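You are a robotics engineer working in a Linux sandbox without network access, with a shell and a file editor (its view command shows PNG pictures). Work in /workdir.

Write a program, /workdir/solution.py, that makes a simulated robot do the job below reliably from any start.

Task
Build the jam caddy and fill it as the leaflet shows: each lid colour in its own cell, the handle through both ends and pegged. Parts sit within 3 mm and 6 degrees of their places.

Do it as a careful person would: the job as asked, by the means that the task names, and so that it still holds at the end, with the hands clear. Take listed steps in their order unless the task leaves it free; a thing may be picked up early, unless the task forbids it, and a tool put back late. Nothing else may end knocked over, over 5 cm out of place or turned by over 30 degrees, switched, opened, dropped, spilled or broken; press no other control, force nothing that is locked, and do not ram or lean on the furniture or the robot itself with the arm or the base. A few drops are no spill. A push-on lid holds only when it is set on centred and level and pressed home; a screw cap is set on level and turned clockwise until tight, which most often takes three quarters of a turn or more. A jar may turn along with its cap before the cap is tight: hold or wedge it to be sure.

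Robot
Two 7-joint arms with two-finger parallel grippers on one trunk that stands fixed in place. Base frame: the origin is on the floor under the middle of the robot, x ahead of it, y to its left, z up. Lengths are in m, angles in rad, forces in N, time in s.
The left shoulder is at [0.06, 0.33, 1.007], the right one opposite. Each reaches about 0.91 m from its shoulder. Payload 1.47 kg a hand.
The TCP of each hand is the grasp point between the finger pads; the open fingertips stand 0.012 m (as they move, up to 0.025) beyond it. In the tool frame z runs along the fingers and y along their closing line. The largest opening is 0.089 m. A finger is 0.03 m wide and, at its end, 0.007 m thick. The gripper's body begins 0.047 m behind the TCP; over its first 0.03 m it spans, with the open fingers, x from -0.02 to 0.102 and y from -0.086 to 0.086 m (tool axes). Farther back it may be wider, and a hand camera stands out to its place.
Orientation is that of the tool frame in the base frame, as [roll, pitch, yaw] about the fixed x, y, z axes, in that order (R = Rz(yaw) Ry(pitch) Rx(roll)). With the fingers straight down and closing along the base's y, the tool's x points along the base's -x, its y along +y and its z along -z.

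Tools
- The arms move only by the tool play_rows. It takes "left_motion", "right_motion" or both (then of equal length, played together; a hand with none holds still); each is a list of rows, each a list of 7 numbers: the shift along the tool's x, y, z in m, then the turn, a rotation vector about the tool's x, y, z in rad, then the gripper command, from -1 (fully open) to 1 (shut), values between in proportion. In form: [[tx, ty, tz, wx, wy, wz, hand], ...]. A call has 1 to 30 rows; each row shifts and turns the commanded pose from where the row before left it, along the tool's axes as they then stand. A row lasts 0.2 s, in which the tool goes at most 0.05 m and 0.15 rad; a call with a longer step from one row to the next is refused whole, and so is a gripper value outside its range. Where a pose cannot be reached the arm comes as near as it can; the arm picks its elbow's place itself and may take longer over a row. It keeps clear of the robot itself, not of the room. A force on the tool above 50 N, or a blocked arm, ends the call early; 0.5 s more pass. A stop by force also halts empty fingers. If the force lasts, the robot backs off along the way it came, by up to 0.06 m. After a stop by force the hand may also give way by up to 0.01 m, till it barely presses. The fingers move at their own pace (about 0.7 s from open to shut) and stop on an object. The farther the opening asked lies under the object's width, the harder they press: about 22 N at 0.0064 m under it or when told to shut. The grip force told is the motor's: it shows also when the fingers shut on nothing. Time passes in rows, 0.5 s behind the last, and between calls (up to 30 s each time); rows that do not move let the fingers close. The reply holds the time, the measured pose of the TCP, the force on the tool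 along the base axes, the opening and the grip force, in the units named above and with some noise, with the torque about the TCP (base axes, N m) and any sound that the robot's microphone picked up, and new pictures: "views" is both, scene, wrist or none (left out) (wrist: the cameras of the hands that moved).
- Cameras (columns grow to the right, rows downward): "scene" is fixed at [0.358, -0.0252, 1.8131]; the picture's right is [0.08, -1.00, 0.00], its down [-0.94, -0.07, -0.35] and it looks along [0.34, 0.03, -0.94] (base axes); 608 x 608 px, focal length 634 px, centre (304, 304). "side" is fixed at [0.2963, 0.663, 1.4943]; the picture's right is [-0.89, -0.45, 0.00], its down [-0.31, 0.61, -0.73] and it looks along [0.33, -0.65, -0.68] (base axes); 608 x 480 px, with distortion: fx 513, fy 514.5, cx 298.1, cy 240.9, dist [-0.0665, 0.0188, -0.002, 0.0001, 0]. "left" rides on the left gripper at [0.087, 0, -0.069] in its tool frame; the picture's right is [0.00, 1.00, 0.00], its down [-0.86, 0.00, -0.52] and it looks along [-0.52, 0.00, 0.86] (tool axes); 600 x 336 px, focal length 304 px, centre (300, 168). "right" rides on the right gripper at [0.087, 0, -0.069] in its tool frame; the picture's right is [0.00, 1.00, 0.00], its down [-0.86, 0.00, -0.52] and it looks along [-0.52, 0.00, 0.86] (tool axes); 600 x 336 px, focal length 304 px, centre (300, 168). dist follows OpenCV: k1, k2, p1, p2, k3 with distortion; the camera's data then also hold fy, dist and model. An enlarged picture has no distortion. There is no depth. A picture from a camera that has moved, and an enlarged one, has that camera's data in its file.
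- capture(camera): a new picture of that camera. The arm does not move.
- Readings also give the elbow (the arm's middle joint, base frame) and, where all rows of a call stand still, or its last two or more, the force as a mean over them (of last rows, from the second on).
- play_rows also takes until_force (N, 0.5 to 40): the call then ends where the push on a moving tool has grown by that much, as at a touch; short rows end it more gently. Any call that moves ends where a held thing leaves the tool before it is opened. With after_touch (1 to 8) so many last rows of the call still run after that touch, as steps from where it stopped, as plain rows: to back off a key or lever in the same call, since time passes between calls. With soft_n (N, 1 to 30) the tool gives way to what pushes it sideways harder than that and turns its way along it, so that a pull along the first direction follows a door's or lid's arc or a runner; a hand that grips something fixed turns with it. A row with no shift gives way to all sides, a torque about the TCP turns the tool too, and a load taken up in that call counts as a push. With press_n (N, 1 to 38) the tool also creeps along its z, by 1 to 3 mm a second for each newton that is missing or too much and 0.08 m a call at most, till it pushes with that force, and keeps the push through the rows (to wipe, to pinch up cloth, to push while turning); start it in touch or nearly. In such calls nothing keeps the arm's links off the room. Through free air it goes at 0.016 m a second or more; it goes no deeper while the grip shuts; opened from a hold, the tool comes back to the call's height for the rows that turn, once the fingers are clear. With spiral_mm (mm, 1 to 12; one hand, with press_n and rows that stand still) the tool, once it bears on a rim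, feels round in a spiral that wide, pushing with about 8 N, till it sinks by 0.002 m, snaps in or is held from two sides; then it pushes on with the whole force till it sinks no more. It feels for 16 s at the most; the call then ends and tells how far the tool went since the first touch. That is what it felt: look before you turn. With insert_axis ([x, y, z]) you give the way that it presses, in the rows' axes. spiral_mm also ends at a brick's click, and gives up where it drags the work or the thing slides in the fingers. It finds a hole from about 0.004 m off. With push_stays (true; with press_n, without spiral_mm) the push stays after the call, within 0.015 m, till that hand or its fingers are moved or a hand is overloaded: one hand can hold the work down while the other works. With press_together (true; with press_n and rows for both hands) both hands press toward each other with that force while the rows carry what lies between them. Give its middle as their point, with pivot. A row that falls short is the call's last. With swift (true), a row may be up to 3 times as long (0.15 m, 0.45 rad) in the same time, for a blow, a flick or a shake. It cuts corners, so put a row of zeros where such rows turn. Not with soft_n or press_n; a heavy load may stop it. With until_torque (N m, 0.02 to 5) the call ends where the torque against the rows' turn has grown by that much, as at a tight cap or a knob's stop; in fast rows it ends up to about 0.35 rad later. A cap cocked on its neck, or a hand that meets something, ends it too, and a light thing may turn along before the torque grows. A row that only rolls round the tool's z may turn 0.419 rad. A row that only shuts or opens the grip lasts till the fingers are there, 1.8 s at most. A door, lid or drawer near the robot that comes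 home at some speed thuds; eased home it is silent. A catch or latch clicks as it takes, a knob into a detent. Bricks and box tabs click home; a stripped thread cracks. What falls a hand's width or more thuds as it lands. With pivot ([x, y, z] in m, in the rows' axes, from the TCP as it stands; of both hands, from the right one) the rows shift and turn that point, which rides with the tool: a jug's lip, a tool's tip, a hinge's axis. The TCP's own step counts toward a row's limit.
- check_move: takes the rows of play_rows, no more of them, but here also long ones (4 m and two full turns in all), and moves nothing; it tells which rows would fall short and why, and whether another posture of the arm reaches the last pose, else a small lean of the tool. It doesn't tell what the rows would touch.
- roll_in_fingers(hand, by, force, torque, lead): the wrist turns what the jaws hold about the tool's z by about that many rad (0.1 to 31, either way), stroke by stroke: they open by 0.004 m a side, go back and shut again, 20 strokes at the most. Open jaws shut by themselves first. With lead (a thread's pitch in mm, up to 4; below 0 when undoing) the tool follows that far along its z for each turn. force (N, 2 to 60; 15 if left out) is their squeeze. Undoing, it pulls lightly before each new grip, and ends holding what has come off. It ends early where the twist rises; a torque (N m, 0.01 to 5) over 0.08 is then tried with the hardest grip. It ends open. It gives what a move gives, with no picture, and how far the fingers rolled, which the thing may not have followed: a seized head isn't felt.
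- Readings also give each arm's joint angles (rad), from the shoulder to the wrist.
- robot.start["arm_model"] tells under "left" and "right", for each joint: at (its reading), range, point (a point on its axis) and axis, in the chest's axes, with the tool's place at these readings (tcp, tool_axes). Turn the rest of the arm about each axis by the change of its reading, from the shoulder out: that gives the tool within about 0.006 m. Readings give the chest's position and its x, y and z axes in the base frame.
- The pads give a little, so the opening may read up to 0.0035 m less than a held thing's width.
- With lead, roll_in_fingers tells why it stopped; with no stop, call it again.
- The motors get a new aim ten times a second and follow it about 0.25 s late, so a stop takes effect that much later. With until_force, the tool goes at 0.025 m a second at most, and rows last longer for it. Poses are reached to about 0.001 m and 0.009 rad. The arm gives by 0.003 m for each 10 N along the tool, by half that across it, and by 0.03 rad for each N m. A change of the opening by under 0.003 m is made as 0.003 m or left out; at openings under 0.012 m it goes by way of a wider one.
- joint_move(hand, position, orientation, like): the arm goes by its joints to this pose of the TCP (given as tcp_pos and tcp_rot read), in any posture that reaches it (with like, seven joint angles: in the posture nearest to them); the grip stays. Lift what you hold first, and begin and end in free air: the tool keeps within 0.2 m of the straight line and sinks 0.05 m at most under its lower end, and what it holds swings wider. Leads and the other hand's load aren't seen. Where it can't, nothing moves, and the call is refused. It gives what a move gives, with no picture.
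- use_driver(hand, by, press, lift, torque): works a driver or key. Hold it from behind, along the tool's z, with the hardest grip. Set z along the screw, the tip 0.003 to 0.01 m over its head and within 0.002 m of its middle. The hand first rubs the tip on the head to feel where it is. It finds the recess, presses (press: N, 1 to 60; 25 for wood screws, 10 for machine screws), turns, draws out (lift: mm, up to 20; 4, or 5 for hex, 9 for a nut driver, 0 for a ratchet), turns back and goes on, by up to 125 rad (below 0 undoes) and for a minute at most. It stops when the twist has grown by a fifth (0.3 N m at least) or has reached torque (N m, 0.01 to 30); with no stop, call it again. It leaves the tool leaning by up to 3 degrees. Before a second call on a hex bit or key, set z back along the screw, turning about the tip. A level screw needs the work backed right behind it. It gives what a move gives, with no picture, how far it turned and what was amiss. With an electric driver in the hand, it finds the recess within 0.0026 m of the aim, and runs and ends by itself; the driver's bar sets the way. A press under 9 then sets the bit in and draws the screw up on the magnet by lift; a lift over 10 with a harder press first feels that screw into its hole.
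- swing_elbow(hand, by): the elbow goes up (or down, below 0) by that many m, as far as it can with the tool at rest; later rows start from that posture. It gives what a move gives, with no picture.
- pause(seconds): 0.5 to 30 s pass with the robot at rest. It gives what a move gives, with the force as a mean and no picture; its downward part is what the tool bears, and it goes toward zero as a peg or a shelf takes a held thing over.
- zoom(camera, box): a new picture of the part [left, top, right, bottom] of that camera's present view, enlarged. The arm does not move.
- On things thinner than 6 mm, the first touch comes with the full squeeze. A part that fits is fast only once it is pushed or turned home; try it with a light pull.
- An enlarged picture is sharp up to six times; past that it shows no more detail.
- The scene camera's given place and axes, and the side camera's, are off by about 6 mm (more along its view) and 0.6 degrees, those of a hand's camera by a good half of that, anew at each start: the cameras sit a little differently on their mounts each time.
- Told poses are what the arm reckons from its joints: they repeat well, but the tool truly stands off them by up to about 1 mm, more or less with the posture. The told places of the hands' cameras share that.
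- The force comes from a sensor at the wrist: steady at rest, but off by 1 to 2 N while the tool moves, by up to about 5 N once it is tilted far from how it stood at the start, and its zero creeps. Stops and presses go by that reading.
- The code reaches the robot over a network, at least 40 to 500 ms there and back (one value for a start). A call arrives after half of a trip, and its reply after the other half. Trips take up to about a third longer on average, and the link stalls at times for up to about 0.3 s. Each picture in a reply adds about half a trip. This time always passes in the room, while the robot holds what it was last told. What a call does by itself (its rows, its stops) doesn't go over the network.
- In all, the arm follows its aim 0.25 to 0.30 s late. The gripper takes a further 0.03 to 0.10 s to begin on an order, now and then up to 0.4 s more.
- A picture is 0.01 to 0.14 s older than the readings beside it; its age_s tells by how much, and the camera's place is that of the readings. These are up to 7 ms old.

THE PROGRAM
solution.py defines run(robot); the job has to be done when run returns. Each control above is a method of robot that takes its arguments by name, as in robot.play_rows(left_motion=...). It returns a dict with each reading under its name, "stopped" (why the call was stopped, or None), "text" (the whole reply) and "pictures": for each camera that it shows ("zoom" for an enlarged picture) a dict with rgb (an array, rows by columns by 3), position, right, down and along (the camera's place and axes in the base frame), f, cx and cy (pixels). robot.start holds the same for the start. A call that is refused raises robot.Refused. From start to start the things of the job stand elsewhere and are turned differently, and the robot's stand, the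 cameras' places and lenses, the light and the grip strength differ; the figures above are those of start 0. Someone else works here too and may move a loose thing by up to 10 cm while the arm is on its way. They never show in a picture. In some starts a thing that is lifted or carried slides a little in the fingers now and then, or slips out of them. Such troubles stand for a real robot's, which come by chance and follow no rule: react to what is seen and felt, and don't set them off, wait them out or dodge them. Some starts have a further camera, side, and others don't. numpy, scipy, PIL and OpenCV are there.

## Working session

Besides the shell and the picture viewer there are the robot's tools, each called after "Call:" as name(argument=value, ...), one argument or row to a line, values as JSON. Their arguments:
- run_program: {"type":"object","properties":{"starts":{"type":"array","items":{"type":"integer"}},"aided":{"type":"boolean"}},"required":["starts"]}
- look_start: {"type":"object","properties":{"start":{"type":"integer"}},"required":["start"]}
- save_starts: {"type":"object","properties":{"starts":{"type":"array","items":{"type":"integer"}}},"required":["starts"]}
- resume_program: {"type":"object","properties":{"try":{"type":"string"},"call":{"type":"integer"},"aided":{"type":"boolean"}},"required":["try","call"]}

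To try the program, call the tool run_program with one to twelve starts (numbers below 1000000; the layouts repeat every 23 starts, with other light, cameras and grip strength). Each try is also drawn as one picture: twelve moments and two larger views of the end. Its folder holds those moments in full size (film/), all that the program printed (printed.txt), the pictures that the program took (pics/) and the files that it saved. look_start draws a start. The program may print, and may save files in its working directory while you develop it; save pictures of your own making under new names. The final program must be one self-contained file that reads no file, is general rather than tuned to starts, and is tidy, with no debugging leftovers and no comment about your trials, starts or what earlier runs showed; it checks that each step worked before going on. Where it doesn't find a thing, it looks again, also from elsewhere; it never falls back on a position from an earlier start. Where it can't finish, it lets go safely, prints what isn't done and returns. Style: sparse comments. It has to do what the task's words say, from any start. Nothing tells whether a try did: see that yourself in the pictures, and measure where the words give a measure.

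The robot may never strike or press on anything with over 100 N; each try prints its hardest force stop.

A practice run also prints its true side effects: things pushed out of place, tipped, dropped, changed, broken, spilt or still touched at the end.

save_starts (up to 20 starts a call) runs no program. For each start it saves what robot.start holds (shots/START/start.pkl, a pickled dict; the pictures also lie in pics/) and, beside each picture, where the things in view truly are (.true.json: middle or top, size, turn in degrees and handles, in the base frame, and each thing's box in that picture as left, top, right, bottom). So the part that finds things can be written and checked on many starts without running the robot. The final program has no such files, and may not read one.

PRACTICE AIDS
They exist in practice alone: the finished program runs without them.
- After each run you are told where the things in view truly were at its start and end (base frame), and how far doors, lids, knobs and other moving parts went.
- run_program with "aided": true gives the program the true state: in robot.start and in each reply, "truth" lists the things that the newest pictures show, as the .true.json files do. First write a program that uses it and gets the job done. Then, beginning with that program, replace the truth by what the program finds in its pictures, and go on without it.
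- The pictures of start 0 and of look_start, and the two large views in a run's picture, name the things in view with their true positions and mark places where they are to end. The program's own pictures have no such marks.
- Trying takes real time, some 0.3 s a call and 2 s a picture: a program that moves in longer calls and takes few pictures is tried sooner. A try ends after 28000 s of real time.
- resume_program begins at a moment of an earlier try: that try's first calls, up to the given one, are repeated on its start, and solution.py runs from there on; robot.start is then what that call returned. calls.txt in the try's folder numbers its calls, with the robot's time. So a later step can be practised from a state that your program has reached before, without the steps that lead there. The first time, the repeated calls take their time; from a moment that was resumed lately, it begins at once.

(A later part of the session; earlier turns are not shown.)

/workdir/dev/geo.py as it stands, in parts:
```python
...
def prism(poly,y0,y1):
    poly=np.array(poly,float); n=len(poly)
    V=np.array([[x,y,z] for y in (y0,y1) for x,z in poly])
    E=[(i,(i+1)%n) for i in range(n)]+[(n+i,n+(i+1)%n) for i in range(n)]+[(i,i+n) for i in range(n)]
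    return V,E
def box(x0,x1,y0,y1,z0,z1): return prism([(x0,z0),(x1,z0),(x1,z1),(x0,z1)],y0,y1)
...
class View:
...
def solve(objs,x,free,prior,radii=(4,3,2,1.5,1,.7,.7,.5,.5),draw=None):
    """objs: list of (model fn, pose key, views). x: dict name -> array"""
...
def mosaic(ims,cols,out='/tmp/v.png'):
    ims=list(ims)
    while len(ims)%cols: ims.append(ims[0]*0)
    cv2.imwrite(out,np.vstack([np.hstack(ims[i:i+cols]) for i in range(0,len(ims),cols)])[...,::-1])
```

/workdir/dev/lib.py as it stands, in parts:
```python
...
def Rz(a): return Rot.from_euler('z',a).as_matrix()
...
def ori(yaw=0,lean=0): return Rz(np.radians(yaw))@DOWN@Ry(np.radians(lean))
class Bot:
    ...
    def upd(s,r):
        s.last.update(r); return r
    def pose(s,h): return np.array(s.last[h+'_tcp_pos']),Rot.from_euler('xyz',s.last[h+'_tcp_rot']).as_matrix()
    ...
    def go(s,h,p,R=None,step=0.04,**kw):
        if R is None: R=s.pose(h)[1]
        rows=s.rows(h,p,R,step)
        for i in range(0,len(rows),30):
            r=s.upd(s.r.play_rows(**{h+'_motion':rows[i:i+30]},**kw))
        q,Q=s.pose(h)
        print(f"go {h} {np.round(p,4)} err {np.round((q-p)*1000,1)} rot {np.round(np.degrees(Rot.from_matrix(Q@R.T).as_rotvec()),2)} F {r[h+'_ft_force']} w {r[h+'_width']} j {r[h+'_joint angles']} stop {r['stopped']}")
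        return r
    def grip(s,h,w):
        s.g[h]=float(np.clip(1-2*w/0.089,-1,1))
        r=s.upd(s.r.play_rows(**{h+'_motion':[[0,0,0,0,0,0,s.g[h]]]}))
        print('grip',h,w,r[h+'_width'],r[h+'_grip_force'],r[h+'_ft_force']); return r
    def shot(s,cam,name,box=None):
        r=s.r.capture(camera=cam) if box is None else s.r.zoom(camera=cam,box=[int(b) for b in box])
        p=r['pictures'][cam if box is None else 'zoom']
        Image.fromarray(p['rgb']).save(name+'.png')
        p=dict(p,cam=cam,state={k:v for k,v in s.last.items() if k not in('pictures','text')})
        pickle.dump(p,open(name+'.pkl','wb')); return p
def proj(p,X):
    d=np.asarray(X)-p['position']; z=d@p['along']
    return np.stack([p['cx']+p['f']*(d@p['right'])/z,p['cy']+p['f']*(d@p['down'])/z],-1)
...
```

View /tmp/v.png

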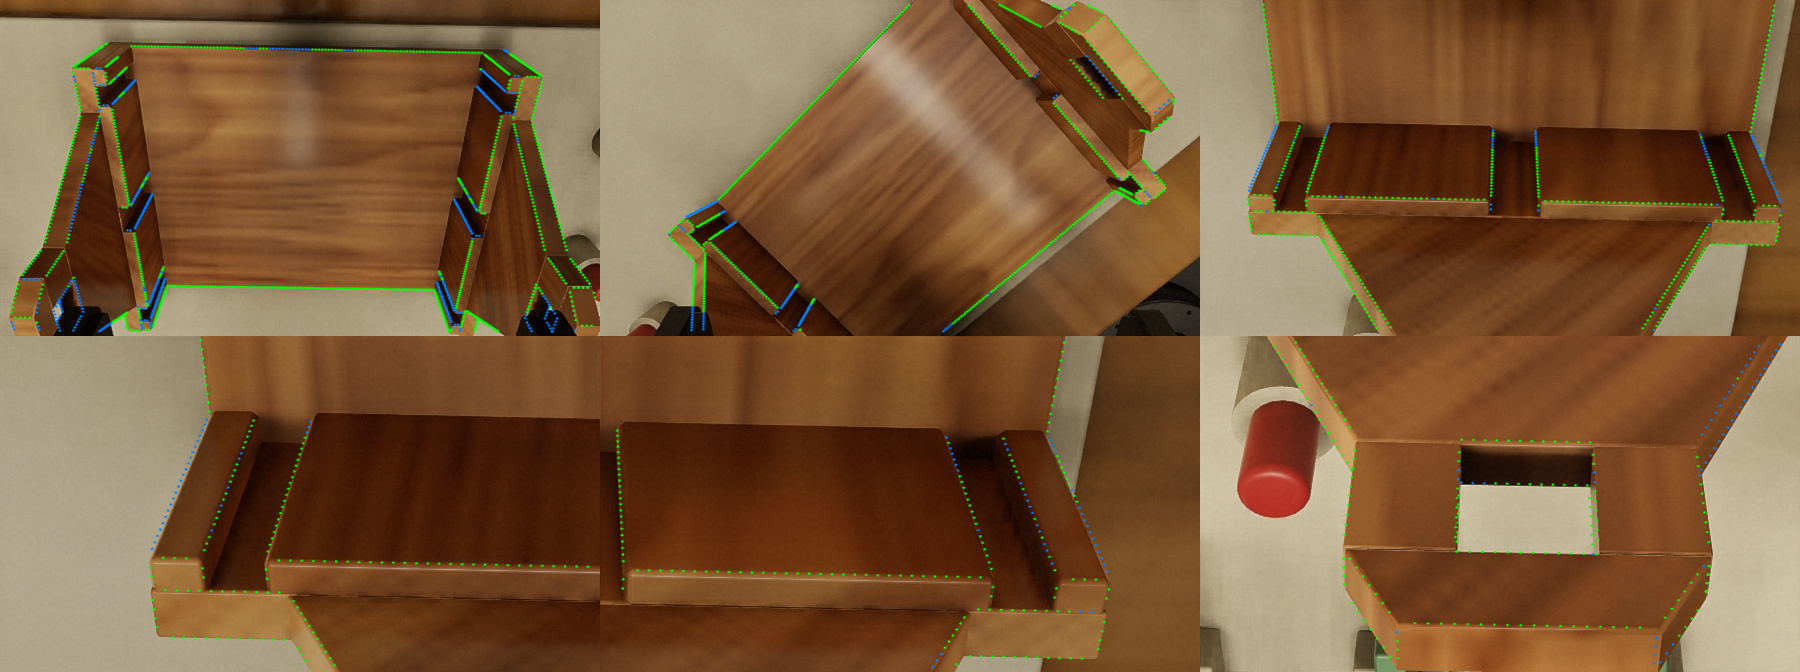

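```bash
cd /workdir/dev; cat > fitframe.py <<'EOF'
from geo import *
np.set_printoptions(precision=2,suppress=True,linewidth=150)
G=dict(W=70.3,Lo=93.1,Li=85.3,Lr=80.,hb=9,h1=46.5,h2=46,post=63.3,rib1=55,rib0=6.5,tw=52.2,hw=22,hole=8.6,h3=99.8,h4=117.6,H=127.8,top=14.7,postb=63,rib1b=55.3,rib0b=6.3,Lrb=80,holet=8.6,Wp=70)
def frame(x):
    g={k:x[k][0] for k in G}; W,Lo,Li,Lr,hb,h1,h2,post,rib1,rib0,tw,hw,hole,h3,h4,H,top,postb,rib1b,rib0b,Lrb,holet,Wp=g.values()
    S=[box(-W,W,-Lo,Lo,0,hb)]
    for s in (1,-1):
        S+=[box(-Wp,Wp,s*Li,s*Lo,hb,h1),prism([(-tw,h1),(tw,h1),(hw,h3),(-hw,h3)],s*Li,s*Lo),prism([(-hw,h4),(hw,h4),(top,H),(-top,H)],s*Li,s*Lo)]
        for t in (1,-1):
            S+=[prism([(t*postb,hb),(t*Wp,hb),(t*Wp,h2),(t*post,h2)],s*Lr,s*Li),prism([(t*rib0b,hb),(t*rib1b,hb),(t*rib1,h2),(t*rib0,h2)],s*Lr,s*Li),prism([(t*hole,h3),(t*hw,h3),(t*hw,h4),(t*holet,h4)],s*Li,s*Lo)]
    return S
PG=dict(sl=85,st=3.5,sh=34,ll=85,lt=6,lh=34,n0=24,n1=31.5,nz=17,dl=54.5,dt=3,dh=34,dn=6.7,dz=17,rl=50,r0=4.5,r1=10.5,rh=12)
def slat(x):
    g={k:x[k][0] for k in PG}; return [box(-g['st'],g['st'],-g['sl'],g['sl'],0,g['sh'])]+[box(s*g['r0'],s*g['r1'],-g['rl'],g['rl'],0,g['rh']) for s in (1,-1)]
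def longd(x):
    g={k:x[k][0] for k in PG}; t=g['lt']
    return [box(-t,t,-g['ll'],g['ll'],0,g['nz']),box(-t,t,-g['n0'],g['n0'],g['nz'],g['lh'])]+[box(-t,t,s*g['n1'],s*g['ll'],g['nz'],g['lh']) for s in (1,-1)]+[box(s*(g['r0']+2.5),s*(g['r1']+2.5),-g['rl'],g['rl'],0,g['rh']) for s in (1,-1)]
def short(x):
    g={k:x[k][0] for k in PG}; t=g['dt']
    return [box(-t,t,-g['dl'],g['dl'],g['dz'],g['dh'])]+[box(-t,t,s*g['dn'],s*g['dl'],0,g['dz']) for s in (1,-1)]+[box(s*(g['r0']-.5),s*(g['r1']-.5),-40,40,0,g['rh']) for s in (1,-1)]
if __name__=='__main__':
    x={k:[v] for k,v in {**G,**PG}.items()}
    x.update(left=[-3.1,0,-1.8,.15,-.07,-.4,0],right=np.zeros(7),a=[626.9,.5,731,-.84],b=[624.9,1.4,731,-1.2],s1=[600,302,731,-1],s2=[655,301,731,-1],l=[713,300,731,-1],d1=[772,370,731,-1],d2=[771,225,731,-1])
    A=[View(f'../runs/005_start0/v{z}{i}.pkl') for i in range(9) for z in ('','z')]
    B=[View(f'../runs/006_start0/d{i}.pkl') for i in range(8)]
    C=[View(f'../runs/006_start0/p{i}.pkl') for i in (0,1,2,3,4,5,7)]
    pr=dict(left=np.array([4,4,4,.5,.5,.5,1e-3]),**{k:np.array([5,5,.01,2]) for k in 'a b s1 s2 l d1 d2'.split()})
    solve([(frame,'a',A),(frame,'b',B)],x,['left','a','b']+list(G),pr,(2,2,1.5,1.5,1,1,.7,.7,.5,.5))
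    print(x['left'],x['a'],x['b']); print({k:round(float(x[k][0]),2) for k in G})
    O=[(slat,'s1',C),(slat,'s2',C),(longd,'l',C),(short,'d1',C),(short,'d2',C)]
    solve(O,x,['s1','s2','l','d1','d2'],pr,(3,2,2))
    ims=solve(O,x,['s1','s2','l','d1','d2']+list(PG),pr,(3,3,2,2,1.5,1.5,1,1,.7))
    print([x[k] for k in ['s1','s2','l','d1','d2']]); print({k:round(float(x[k][0]),2) for k in PG})
    mosaic(list(ims.values())[:6],3)
EOF
time python3 fitframe.py
```

```text
median |res| mm 0.13472126311560986
[-3.13 -0.24 -1.64  0.13 -0.07 -0.38 -0.  ] [626.9    0.46 731.    -0.84] [624.87   1.31 731.    -1.23]
{'W': 70.34, 'Lo': 93.06, 'Li': 85.15, 'Lr': 80.49, 'hb': 8.24, 'h1': 46.36, 'h2': 45.67, 'post': 63.25, 'rib1': 55.02, 'rib0': 6.4, 'tw': 52.21, 'hw': 21.76, 'hole': 8.48, 'h3': 99.57, 'h4': 117.52, 'H': 127.61, 'top': 14.8, 'postb': 63.48, 'rib1b': 54.5, 'rib0b': 6.28, 'Lrb': 80.0, 'holet': 8.55, 'Wp': 69.64}
median |res| mm 0.30852026559860524
median |res| mm 0.17035528031393582
[array([599.92, 301.48, 730.99,  -0.71]), array([654.71, 300.66, 731.  ,  -0.9 ]), array([712.53, 300.24, 731.  ,  -0.82]), array([772.34, 369.59, 731.  ,  -0.77]), array([770.4 , 224.65, 731.  ,  -0.69])]
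{'sl': 84.02, 'st': 3.2, 'sh': 34.17, 'll': 84.22, 'lt': 5.68, 'lh': 33.7, 'n0': 24.06, 'n1': 31.64, 'nz': 16.53, 'dl': 54.43, 'dt': 2.7, 'dh': 33.89, 'dn': 4.44, 'dz': 15.78, 'rl': 49.65, 'r0': 4.48, 'r1': 11.17, 'rh': 12.1}
real	0m9.218s
user	0m11.797s
sys	0m0.124s
```

View /tmp/v.png

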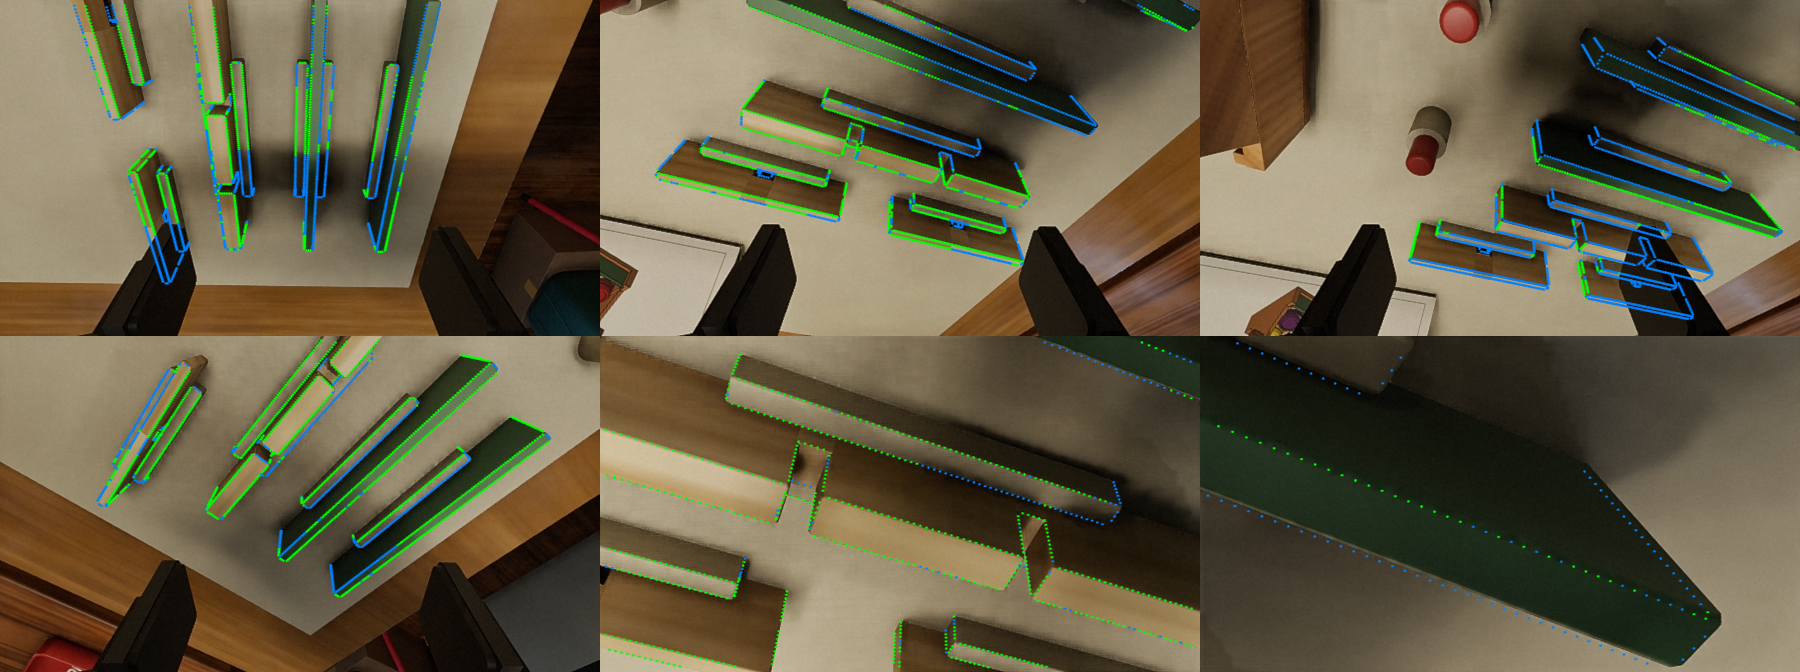

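```bash
cd /workdir
cat > solution.py <<'EOF'
import sys; sys.path.insert(0,'/workdir/dev')
from lib import *
import lib
def run(robot):
    b=Bot(robot); L='left'; S=robot.start['pictures']['side']
    r=b.upd(robot.swing_elbow(hand='right',by=0.1))
    def at(p,R):
        b.go(L,p,R); b.upd(robot.pause(seconds=0.5))
    def side(name,z=130):
        u=proj(S,b.pose(L)[0]-b.pose(L)[1][:,2]*0.06); b.shot('side',name,[u[0]-z,u[1]-z*.79,u[0]+z,u[1]+z*.79])
    p=np.array([0.55,0.10,1.02]); v=p-S['position']; v/=np.linalg.norm(v)
    y=-v; z=np.array([0,0,-1.]); z-=y*(y@z); z/=np.linalg.norm(z); R=np.array([np.cross(y,z),y,z]).T
    at(p,R); side('gs',100)
    R=R@Rz(-np.pi/2); at(p,R); side('gf0',100); b.grip(L,0.012); side('gf1',100)
    b.grip(L,0.089)
    at([0.60,0.29,0.86],ori(89.2))
    b.shot(L,'h0'); b.grip(L,0.025); b.shot(L,'h1')
    g=np.array([0.5999,0.2815,0.731+0.044])
    b.go(L,g+[0,0,0.02],ori(89.2)); b.go(L,g,ori(89.2),0.01); b.go(L,g,ori(89.2),0.01); b.shot(L,'h2')
    b.grip(L,0); b.shot(L,'h3')
    b.go(L,g+[0,0,0.06],ori(89.2),0.01); b.shot(L,'h4'); side('h5',60)
    for k in range(3):
        r=b.upd(robot.play_rows(left_motion=[[0,0,0,0,0,0,1]]*3)); print(r['left_tcp_pos'],r['left_tcp_rot'],r['left_ft_force'],r['left_wrist_torque'])
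    for k in range(5):
        r=b.upd(robot.play_rows(left_motion=[[0,0.0003,0,0,0,0,1]])); print(r['left_tcp_pos'],r['left_tcp_rot'])
    b.go(L,g+[0,0,0.04],ori(89.2),0.01)
    r=b.go(L,g+[0.005,0,-0.01],ori(89.2),0.004,until_force=3); print(r['text'])
    r=b.upd(robot.pause(seconds=0.5)); print(r['left_tcp_pos'],r['left_ft_force'],r['left_wrist_torque'])
    b.go(L,g+[0,0,0.03],ori(89.2),0.01)
    r=b.go(L,g+[0,0,-0.01],ori(89.2),0.004,until_force=3); print(r['stopped'])
    b.grip(L,0.025)
    b.go(L,g+[0,0,0.06],ori(89.2),0.02)
    b.grip(L,0)
    r=b.go(L,[0.55,0.2,0.79],ori(89.2),0.04)
    r=b.go(L,[0.56,0.2,0.74],ori(89.2),0.003,until_force=3)
EOF
```

```text
(no output)
```

Call:
run_program(
  starts=[0],
)

```text
start 0: the program ran to its end; ended at 54 s after 42 calls; force stops 0; side effects: none; picture: runs/007_start0/film.png
truly, at the start (base frame, m): caddy frame middle [0.746, 0.0, 0.795], turned -91.0 degrees; side slat middle [0.6, 0.302, 0.748], turned -91.0 degrees; side slat middle [0.655, 0.301, 0.748], turned -91.0 degrees; long divider middle [0.713, 0.3, 0.748], turned -91.0 degrees; short divider middle [0.772, 0.37, 0.748], turned -91.0 degrees; short divider middle [0.771, 0.225, 0.748], turned -91.0 degrees; strawberry jam jar middle [0.683, -0.294, 0.76], turned -116.0 degrees; apricot jam jar middle [0.597, -0.378, 0.76], turned -99.0 degrees; plum jam jar middle [0.684, -0.209, 0.76], turned -82.0 degrees; gooseberry jam jar middle [0.598, -0.293, 0.76], turned -115.0 degrees; blueberry jam jar middle [0.682, -0.379, 0.76], turned -98.0 degrees; lemon jam jar middle [0.599, -0.208, 0.76], turned -81.0 degrees; handle bar middle [0.763, -0.29, 0.749], turned -91.0 degrees; peg middle [0.603, 0.162, 0.752],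 turned -91.0 degrees; peg middle [0.673, 0.161, 0.752], turned -91.0 degrees
truly, at the end (base frame, m): caddy frame middle [0.746, 0.0, 0.795], turned -91.0 degrees; side slat middle [0.6, 0.302, 0.748], turned -91.0 degrees; side slat middle [0.655, 0.301, 0.748], turned -91.0 degrees; long divider middle [0.713, 0.3, 0.748], turned -91.0 degrees; short divider middle [0.772, 0.37, 0.748], turned -91.0 degrees; short divider middle [0.771, 0.225, 0.748], turned -91.0 degrees; strawberry jam jar middle [0.683, -0.294, 0.76], turned -116.0 degrees; apricot jam jar middle [0.597, -0.378, 0.76], turned -99.0 degrees; plum jam jar middle [0.684, -0.209, 0.76], turned -82.0 degrees; gooseberry jam jar middle [0.598, -0.293, 0.76], turned -115.0 degrees; blueberry jam jar middle [0.682, -0.379, 0.76], turned -98.0 degrees; lemon jam jar middle [0.599, -0.208, 0.76], turned -81.0 degrees; handle bar middle [0.763, -0.29, 0.749], turned -91.0 degrees; peg middle [0.603, 0.162, 0.752], turned -91.0 degrees; peg middle [0.673, 0.161, 0.752], turned -91.0 degrees; cream work board middle [0.806, -0.001, 0.738], turned -91.0 degrees
 the force on the tool changed by as much as was asked; the commanded pose now lies on the row's line, as far along as the tool got
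clock: 40.5
left_tcp_pos: [0.6021, 0.282, 0.7869]
left_tcp_rot: [3.14, 0.003, -1.583]
left_ft_force: [0.3, -0.5, -0.2]
left_wrist_torque: [0.12, 0.03, 0.0]
left_width: 0.0068
left_grip_force: 21.9
left_joint angles: [0.494, 0.539, -0.438, 1.922, 0.319, 0.752, -1.71]
left_elbow: [0.2391, 0.2589, 1.234]
right_tcp_pos: [0.4047, -0.2246, 1.0918]
right_tcp_rot: [3.141, 0.0, 3.14]
right_ft_force: [-0.3, 0.0, 0.4]
right_wrist_torque: [0.01, -0.05, 0.01]
right_width: 0.0887
right_grip_force: 0.1
right_joint angles: [0.515, -0.401, -0.171, 2.07, -0.066, 1.468, -2.777]
right_elbow: [0.006, -0.3711, 1.2969]
left joints allow a turn about the tool's z of: [2.094, -5.236]
chest position: [0.0001, 0.0, 1.007]
chest axes: [[1.0, 0.0, 0.0], [0.0, 1.0, 0.0], [0.0, 0.0, 1.0]]
stopped in row 9 (left hand): the force on the tool changed by as much as was asked; the commanded pose now lies on the row's line, as far along as the tool got
[0.6021, 0.2819, 0.7868] [0.1, -0.5, -0.4] [0.09, 0.01, 0.0]
go left [0.5999 0.2815 0.805 ] err [0.2 0.3 0.2] rot [0.17 0.09 0.1 ] F [-0.1, -0.3, -0.8] w 0.0068 j [0.504, 0.497, -0.45, 1.923, 0.293, 0.787, -1.691] stop None
go left [0.5999 0.2815 0.765 ] err [ 0.4  0.2 10.3] rot [-0.4  0.1  0.1] F [-0.2, -0.2, -0.5] w 0.0068 j [0.471, 0.553, -0.412, 1.932, 0.333, 0.723, -1.721] stop stopped in row 10 (left hand): the force on the tool changed by as much as was asked; the commanded pose now lies on the row's line, as far along as the tool got
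stopped in row 10 (left hand): the force on the tool changed by as much as was asked; the commanded pose now lies on the row's line, as far along as the tool got
grip left 0.025 0.0252 0.1 [0.0, -0.4, -0.2]
go left [0.5999 0.2815 0.835 ] err [-0.4 -0.3  0.5] rot [ 0.11 -0.09  0.1 ] F [0.1, -0.8, -0.3] w 0.0252 j [0.503, 0.435, -0.45, 1.916, 0.244, 0.843, -1.66] stop None
grip left 0 0.0 16.8 [0.0, -0.3, -0.1]
go left [0.55 0.2  0.79] err [-0.8 -0.2  0.1] rot [ 0.11 -0.04 -0.19] F [-0.3, -0.4, 0.0] w 0.0 j [0.635, 0.414, -0.384, 2.091, 0.237, 0.679, -1.496] stop None
go left [0.56 0.2  0.74] err [-2.1  0.1 15.5] rot [-0.   -0.03 -0.19] F [0.0, -0.1, -0.3] w 0.0 j [0.616, 0.515, -0.367, 2.056, 0.307, 0.621, -1.546] stop stopped in row 14 (left hand): the force on the tool changed by as much as was asked; the commanded pose now lies on the row's line, as far along as the tool got
```

```bash
cd /workdir; cut -c1-150 runs/007_start0/printed.txt | grep -v '^right_\|^chest\|^left_[ejgw][lori][bidd]' | sed 's/ j \[[^]]*\]//' | head -48; cat > /tmp/c.py <<'EOF'
import sys; sys.path.insert(0,'/workdir/dev')
from lib import *
import cv2
out=[]
for n,ax in (('gs',0),('gf0',1),('gf1',1)):
    p=pickle.load(open(f'/workdir/runs/007_start0/{n}.pkl','rb')); st=p['state']; t=np.array(st['left_tcp_pos']); R=Rot.from_euler('xyz',st['left_tcp_rot']).as_matrix()
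    a,z=np.meshgrid(np.arange(-120,120,.4),np.arange(-170,40,.4)); X=np.zeros(a.shape+(3,)); X[...,ax]=a; X[...,2]=z
    u=proj(p,t+X/1000@R.T).astype(np.float32); im=cv2.remap((255*(p['rgb']/255)**.6).astype(np.uint8),u[...,0],u[...,1],cv2.INTER_LINEAR)
    for v in range(-120,120,20): cv2.line(im,(int((v+120)/.4),0),(int((v+120)/.4),600),(255,0,0) if v==0 else (0,200,255),1); cv2.putText(im,str(v),(int((v+120)/.4),520),0,.4,(255,255,0))
    for v in range(-160,40,20): cv2.line(im,(0,int((v+170)/.4)),(600,int((v+170)/.4)),(255,0,0) if v==0 else (0,200,255),1); cv2.putText(im,str(v),(0,int((v+170)/.4)),0,.4,(255,255,0))
    out.append(im)
top=np.hstack(out); bot=np.hstack([np.array(Image.open(f'/workdir/runs/007_start0/{n}.png')) for n in ('h1','h3','h4')])
Image.fromarray(np.vstack([top,bot])).save('/tmp/v.png')
EOF
python3 /tmp/c.py
```

```text
go left [0.55 0.1  1.02] err [ 0.3 -0.1  0.7] rot [-0.21 -0.28 -0.16] F [-0.2, -0.4, 1.1] w 0.0887 j [0.705, 0.89, -0.269, 0.628, -0.216, 2.154, -2.31
go left [0.55 0.1  1.02] err [0.2 0.3 0.2] rot [ 0.08 -0.04  0.08] F [-0.4, -0.4, 0.1] w 0.0887 
grip left 0.012 0.0124 0.1 [-0.4, -0.2, 0.0]
grip left 0.089 0.0884 0.1 [-0.4, -0.3, 0.0]
go left [0.6  0.29 0.86] err [ 0.1 -1.3 -0.5] rot [-0.   -0.09 -0.13] F [-0.2, -0.2, -0.2] w 0.0884 j [0.538, 0.401, -0.51, 1.897, 0.244, 0.902, -1.67
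grip left 0.025 0.0245 0.0 [-0.1, -0.4, 0.1]
go left [0.5999 0.2815 0.795 ] err [-0.6  0.1  0.1] rot [-0.11  0.21 -0.01] F [0.0, -0.5, -0.3] w 0.0245 j [0.499, 0.515, -0.443, 1.93, 0.312, 0.766, 
go left [0.5999 0.2815 0.775 ] err [-0.3  0.   0. ] rot [-0.11  0.09 -0.01] F [0.0, -0.1, -0.4] w 0.0245 j [0.482, 0.555, -0.421, 1.934, 0.333, 0.723,
go left [0.5999 0.2815 0.775 ] err [-0.2  0.   0. ] rot [-0.11  0.09 -0.01] F [-0.1, -0.1, -0.1] w 0.0245 j [0.482, 0.555, -0.421, 1.934, 0.333, 0.724
grip left 0 0.0068 22.0 [-0.1, -0.4, 0.2]
go left [0.5999 0.2815 0.835 ] err [-0.1 -0.5  0.5] rot [ 0.11 -0.09 -0.01] F [0.0, -0.7, -0.5] w 0.0068 j [0.538, 0.442, -0.49, 1.915, 0.269, 0.848, 
[0.5998, 0.281, 0.8353] [-3.14, 0.002, -1.585] [-0.1, -0.5, -0.8] [0.08, -0.01, 0.0]
[0.5998, 0.281, 0.8353] [-3.14, 0.002, -1.585] [0.0, -0.5, -0.4] [0.08, -0.01, 0.01]
[0.5998, 0.281, 0.8353] [-3.14, 0.002, -1.585] [0.0, -0.5, -0.5] [0.07, 0.0, 0.0]
[0.5998, 0.281, 0.8352] [-3.14, 0.002, -1.585]
[0.5998, 0.281, 0.8353] [-3.14, 0.002, -1.585]
[0.5989, 0.2812, 0.8351] [-3.14, 0.002, -1.585]
[0.5986, 0.281, 0.8352] [-3.14, 0.002, -1.585]
[0.5986, 0.281, 0.8352] [-3.14, 0.002, -1.585]
go left [0.5999 0.2815 0.815 ] err [-0.7  0.5  0.2] rot [-0.4  -0.09 -0.01] F [-0.1, -0.3, -0.3] w 0.0068 j [0.515, 0.475, -0.466, 1.927, 0.298, 0.805
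go left [0.6049 0.2815 0.765 ] err [-2.8  0.5 21.9] rot [0.17 0.09 0.1 ] F [0.3, -0.5, -0.2] w 0.0068 j [0.494, 0.539, -0.438, 1.922, 0.319, 0.752, -1
clock: 40.5
left_tcp_pos: [0.6021, 0.282, 0.7869]
left_tcp_rot: [3.14, 0.003, -1.583]
left_ft_force: [0.3, -0.5, -0.2]
left joints allow a turn about the tool's z of: [2.094, -5.236]
stopped in row 9 (left hand): the force on the tool changed by as much as was asked; the commanded pose now lies on the row's line, as far along as th
[0.6021, 0.2819, 0.7868] [0.1, -0.5, -0.4] [0.09, 0.01, 0.0]
go left [0.5999 0.2815 0.805 ] err [0.2 0.3 0.2] rot [0.17 0.09 0.1 ] F [-0.1, -0.3, -0.8] w 0.0068 j [0.504, 0.497, -0.45, 1.923, 0.293, 0.787, -1.69
go left [0.5999 0.2815 0.765 ] err [ 0.4  0.2 10.3] rot [-0.4  0.1  0.1] F [-0.2, -0.2, -0.5] w 0.0068 j [0.471, 0.553, -0.412, 1.932, 0.333, 0.723, -
stopped in row 10 (left hand): the force on the tool changed by as much as was asked; the commanded pose now lies on the row's line, as far along as t
grip left 0.025 0.0252 0.1 [0.0, -0.4, -0.2]
go left [0.5999 0.2815 0.835 ] err [-0.4 -0.3  0.5] rot [ 0.11 -0.09  0.1 ] F [0.1, -0.8, -0.3] w 0.0252 j [0.503, 0.435, -0.45, 1.916, 0.244, 0.843, 
grip left 0 0.0 16.8 [0.0, -0.3, -0.1]
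go left [0.55 0.2  0.79] err [-0.8 -0.2  0.1] rot [ 0.11 -0.04 -0.19] F [-0.3, -0.4, 0.0] w 0.0 
go left [0.56 0.2  0.74] err [-2.1  0.1 15.5] rot [-0.   -0.03 -0.19] F [0.0, -0.1, -0.3] w 0.0 
```

View /tmp/v.png

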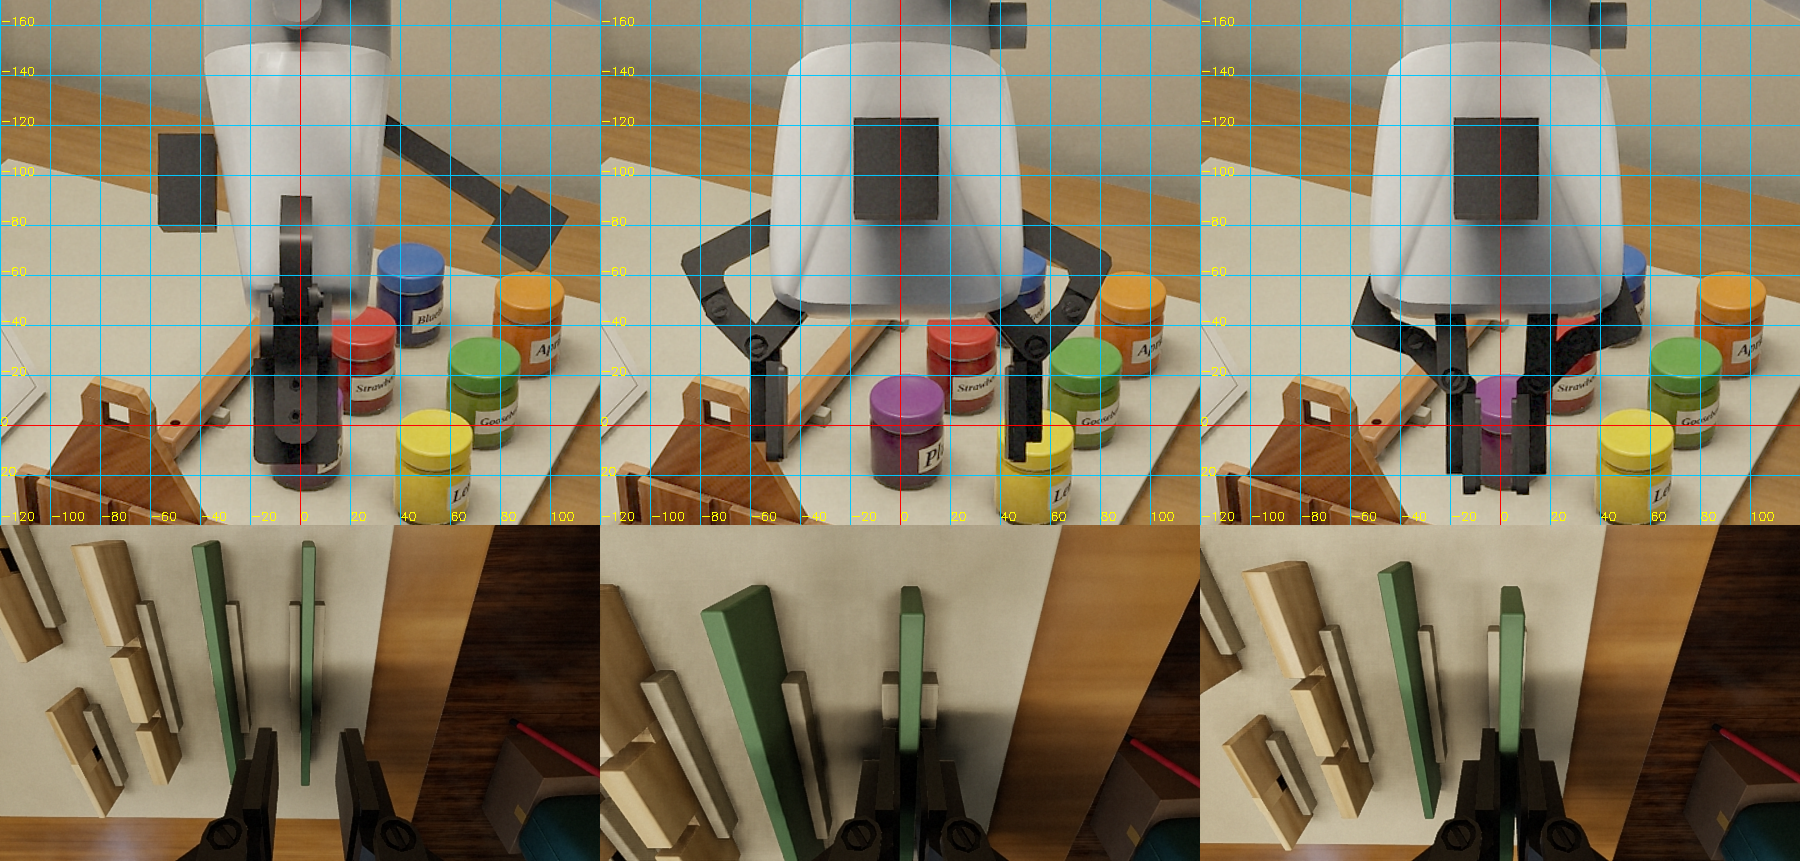

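```bash
cd /workdir
cat > solution.py <<'EOF'
import sys; sys.path.insert(0,'/workdir/dev')
from lib import *
def run(robot):
    b=Bot(robot); L='left'
    b.go(L,[0.62,0.05,0.92],ori(90,10)); b.upd(robot.pause(seconds=0.5))
    p,R=b.pose(L); rng=np.random.default_rng(0); log=[]
    def step(d,n=1,**kw):
        nonlocal p
        p=p+np.array(d); r=b.upd(robot.play_rows(left_motion=[[*map(float,R.T@d/n),0,0,0,-1]]*n,**kw))
        log.append((p.copy(),r['left_tcp_pos'],r['left_tcp_rot'],r['left_joint angles'],r['clock']))
    for k in range(25): step(np.array([0.0002,0,0]))
    for k in range(25): step(np.array([-0.0002,0,0]))
    for k in range(25): step(np.array([0,0,-0.0004]))
    for k in range(25): step(np.array([0,0,0.0004]))
    for k in range(10):
        d=rng.normal(size=3)*0.004; step(d); step(-d)
    pickle.dump(log,open('log.pkl','wb'))
EOF
```

```text
(no output)
```

Call:
run_program(
  starts=[0],
)

```text
start 0: the program ran to its end; ended at 112 s after 122 calls; force stops 0; side effects: none; picture: runs/008_start0/film.png
truly, at the start (base frame, m): caddy frame middle [0.746, 0.0, 0.795], turned -91.0 degrees; side slat middle [0.6, 0.302, 0.748], turned -91.0 degrees; side slat middle [0.655, 0.301, 0.748], turned -91.0 degrees; long divider middle [0.713, 0.3, 0.748], turned -91.0 degrees; short divider middle [0.772, 0.37, 0.748], turned -91.0 degrees; short divider middle [0.771, 0.225, 0.748], turned -91.0 degrees; strawberry jam jar middle [0.683, -0.294, 0.76], turned -116.0 degrees; apricot jam jar middle [0.597, -0.378, 0.76], turned -99.0 degrees; plum jam jar middle [0.684, -0.209, 0.76], turned -82.0 degrees; gooseberry jam jar middle [0.598, -0.293, 0.76], turned -115.0 degrees; blueberry jam jar middle [0.682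, -0.379, 0.76], turned -98.0 degrees; lemon jam jar middle [0.599, -0.208, 0.76], turned -81.0 degrees; handle bar middle [0.763, -0.29, 0.749], turned -91.0 degrees; peg middle [0.603, 0.162, 0.752], turned -91.0 degrees; peg middle [0.673, 0.161, 0.752], turned -91.0 degrees
truly, at the end (base frame, m): caddy frame middle [0.746, 0.0, 0.795], turned -91.0 degrees; side slat middle [0.6, 0.302, 0.748], turned -91.0 degrees; side slat middle [0.655, 0.301, 0.748], turned -91.0 degrees; long divider middle [0.713, 0.3, 0.748], turned -91.0 degrees; short divider middle [0.772, 0.37, 0.748], turned -91.0 degrees; short divider middle [0.771, 0.225, 0.748], turned -91.0 degrees; strawberry jam jar middle [0.683, -0.294, 0.76], turned -116.0 degrees; apricot jam jar middle [0.597, -0.378, 0.76], turned -99.0 degrees; plum jam jar middle [0.684, -0.209, 0.76], turned -82.0 degrees; gooseberry jam jar middle [0.598, -0.293, 0.76], turned -115.0 degrees; blueberry jam jar middle [0.682, -0.379, 0.76], turned -98.0 degrees; lemon jam jar middle [0.599, -0.208, 0.76], turned -81.0 degrees; handle bar middle [0.763, -0.29, 0.749], turned -91.0 degrees; peg middle [0.603, 0.162, 0.752], turned -91.0 degrees; peg middle [0.673, 0.161, 0.752], turned -91.0 degrees; cream work board middle [0.806, -0.001, 0.738], turned -91.0 degrees
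go left [0.62 0.05 0.92] err [ 1.   0.7 -0.4] rot [ 0.03 -0.09 -0.05] F [-0.3, -0.4, -0.3] w 0.0887 j [0.653, 0.539, -0.316, 1.491, 0.365, 1.096, -1.351] stop None
```

```bash
cd /workdir; python3 - <<'EOF'
import pickle,numpy as np
np.set_printoptions(precision=1,suppress=True,linewidth=170)
L=pickle.load(open('runs/008_start0/log.pkl','rb'))
q0=np.array(L[0][3])
for i,(c,m,r,q,t) in enumerate(L):
    if i<36 or 50<=i<64 or i>=100 and i%2: print(i,(np.array(m)-c)*1000,np.round((np.array(q)-q0)*1000).astype(int),np.round((np.array(r)-L[0][2])*1000).astype(int))
E=np.array([(np.array(m)-c)*1000 for c,m,*_ in L]); print(E.mean(0),np.round(E.std(0)*100),L[0][3])
for j in range(7): print(j,sorted(set(int(round(l[3][j]*1000)) for l in L)))
EOF
```

```text
0 [-0.2  0.1  0. ] [0 0 0 0 0 0 0] [0 0 0]
1 [-0.4  0.   0. ] [0 0 0 0 0 0 0] [ 0  0 -1]
2 [-0.6  0.1  0. ] [0 0 0 0 0 0 0] [0 0 0]
3 [-0.2 -0.5  0.9] [ 31   9 -42  -7  24   9 -12] [0 0 0]
4 [-0.3 -0.5  0.9] [ 31   9 -42  -9  24   9 -12] [0 0 0]
5 [-0.6 -0.5  0.9] [ 31   9 -42  -9  24   9 -12] [0 0 0]
6 [-0.8 -0.5  0.9] [ 31   9 -42  -9  24   9 -12] [0 0 0]
7 [ 0.3 -0.5  0.9] [ 28  12 -42 -14  26  13 -14] [0 0 0]
8 [ 0.  -0.5  0.9] [ 28  12 -42 -14  26  13 -14] [0 0 0]
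9 [-0.2 -0.5  0.9] [ 28  12 -42 -14  26  11 -14] [0 0 0]
10 [-0.4 -0.5  0.9] [ 28  12 -42 -14  26  11 -14] [0 0 0]
11 [-0.6 -0.6  0.9] [ 28  12 -42 -14  26  13 -14] [0 0 0]
12 [ 0.  -0.2  0.7] [ 26  16 -40 -19  26  14 -14] [0 0 0]
13 [-0.1 -0.2  0.8] [ 26  16 -40 -19  26  14 -14] [0 0 0]
14 [-0.4 -0.3  0.8] [ 26  16 -40 -19  26  14 -14] [0 0 0]
15 [-0.6 -0.3  0.8] [ 26  16 -40 -19  26  14 -14] [0 0 0]
16 [-0.7 -0.2  0.8] [ 26  16 -40 -19  26  14 -14] [0 0 0]
17 [ 0.  -0.3  0.7] [ 24  19 -40 -24  26  16 -14] [0 0 0]
18 [-0.2 -0.3  0.8] [ 24  19 -40 -23  26  16 -14] [0 0 0]
19 [-0.4 -0.3  0.7] [ 24  19 -40 -23  26  16 -14] [0 0 0]
20 [-0.6 -0.3  0.8] [ 24  19 -40 -23  26  16 -14] [0 0 0]
21 [-0.8 -0.3  0.8] [ 24  19 -40 -23  26  16 -14] [0 0 0]
22 [ 0.1 -0.1  0.9] [ 22  23 -40 -30  26  18 -16] [0 0 0]
23 [-0.1 -0.1  1. ] [ 22  23 -40 -28  26  18 -16] [0 0 0]
24 [-0.3 -0.1  1. ] [ 22  23 -40 -28  26  18 -16] [0 0 0]
25 [-0.1 -0.1  1. ] [ 22  23 -40 -28  26  18 -16] [0 0 0]
26 [ 0.1 -0.1  1. ] [ 22  23 -40 -28  26  18 -16] [0 0 0]
27 [ 0.3 -0.1  1. ] [ 22  23 -40 -28  26  18 -16] [0 0 0]
28 [ 0.5 -0.1  1. ] [ 22  23 -40 -28  26  18 -16] [0 0 0]
29 [-0.6 -0.3  1. ] [ 24  19 -40 -23  26  16 -14] [ 0  0 -1]
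30 [-0.4 -0.3  1. ] [ 24  19 -40 -23  26  16 -14] [0 0 0]
31 [-0.2 -0.3  1. ] [ 24  19 -40 -23  26  16 -14] [0 0 0]
32 [ 0.  -0.3  1. ] [ 24  19 -40 -23  26  16 -14] [0 0 0]
33 [ 0.2 -0.3  1. ] [ 24  19 -40 -23  26  16 -14] [0 0 0]
34 [-0.5 -0.6  0.9] [ 26  16 -40 -17  24  14 -14] [ 0  0 -1]
35 [-0.3 -0.5  0.8] [ 26  16 -40 -17  24  14 -14] [0 0 0]
50 [-0.2 -0.6  1.3] [ 31   5 -40  -3  23   7 -12] [0 0 0]
51 [-0.3 -0.6  0.6] [ 31   7 -40  -2  23   6 -12] [0 0 0]
52 [-0.2 -0.6  1.1] [ 31   7 -40  -2  23   6 -12] [0 0 0]
53 [-0.5 -0.5  0.5] [ 29   7 -38   0  24   2 -12] [0 0 0]
54 [-0.4 -0.4  1. ] [ 29   7 -38   0  24   2 -12] [0 0 0]
55 [-0.4 -0.4  1.4] [ 29   7 -38   0  24   2 -12] [0 0 0]
56 [-0.3 -0.5  0.5] [ 29   9 -38   2  24   0 -14] [0 0 0]
57 [-0.2 -0.5  1.1] [ 29   9 -38   2  24   0 -14] [0 0 0]
58 [-0.4 -0.7  0.3] [ 29   9 -38   3  24  -1 -14] [0 0 0]
59 [-0.3 -0.7  0.8] [ 29   9 -38   3  24  -1 -14] [0 0 0]
60 [-0.3 -0.4  0.3] [ 29  10 -37   5  26  -3 -16] [0 0 0]
61 [-0.3 -0.4  0.7] [ 29  10 -37   5  24  -5 -16] [0 0 0]
62 [-0.3 -0.4  1.1] [ 29   9 -37   5  24  -5 -16] [0 0 0]
63 [-0.5 -0.5  0.4] [ 29  10 -37   7  26  -7 -16] [0 0 0]
101 [-0.6 -0.4  0.7] [ 26   3 -35  -2  19   6 -11] [ 0  0 -1]
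103 [-0.1 -0.1  0.7] [ 24   5 -33  -3  19   7 -11] [0 0 0]
105 [-0.4 -0.4  0.9] [ 24   5 -31  -3  17   6  -9] [ 0  0 -1]
107 [-0.5 -0.8  0.9] [ 22   3 -28  -2  16   6  -9] [ 0  0 -1]
109 [-0.1 -1.   0.5] [ 19   5 -24  -5  14   6  -7] [ 0  0 -1]
111 [-0.2 -0.7  0.5] [ 17   3 -23  -2  14   4  -7] [ 0  0 -1]
113 [-0.4 -0.8  0.7] [ 17   3 -21  -2  12   4  -5] [ 0  0 -1]
115 [-0.3 -0.8  0.2] [ 15   3 -19  -2  11   2  -5] [ 0  0 -1]
117 [-0.3 -0.8  0.8] [ 14   3 -17  -3   9   4  -4] [0 0 0]
119 [-0.2 -0.7  0.7] [ 12   2 -16  -2   9   4  -4] [ 0  0 -1]
[-0.3 -0.3  0.7] [26. 36. 31.] [0.653, 0.536, -0.316, 1.494, 0.363, 1.094, -1.349]
0 [653, 660, 661, 663, 665, 667, 668, 670, 672, 675, 677, 679, 681, 682, 684, 686, 689]
1 [511, 525, 527, 532, 536, 538, 539, 541, 543, 545, 546, 548, 550, 552, 553, 555, 559, 560]
2 [-358, -356, -354, -353, -351, -349, -347, -346, -344, -340, -339, -337, -335, -333, -332, -316]
3 [1456, 1464, 1466, 1470, 1471, 1475, 1477, 1478, 1480, 1482, 1485, 1487, 1489, 1491, 1492, 1494, 1496, 1497, 1499, 1501, 1503, 1504, 1506, 1508, 1510, 1513, 1546]
4 [363, 368, 372, 374, 375, 377, 379, 380, 382, 384, 386, 387, 389, 391]
5 [1068, 1077, 1080, 1082, 1086, 1087, 1089, 1091, 1093, 1094, 1096, 1098, 1100, 1101, 1103, 1105, 1107, 1108, 1110, 1112, 1114]
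6 [-1368, -1367, -1365, -1363, -1361, -1360, -1358, -1356, -1354, -1353, -1351, -1349, -1347]
```

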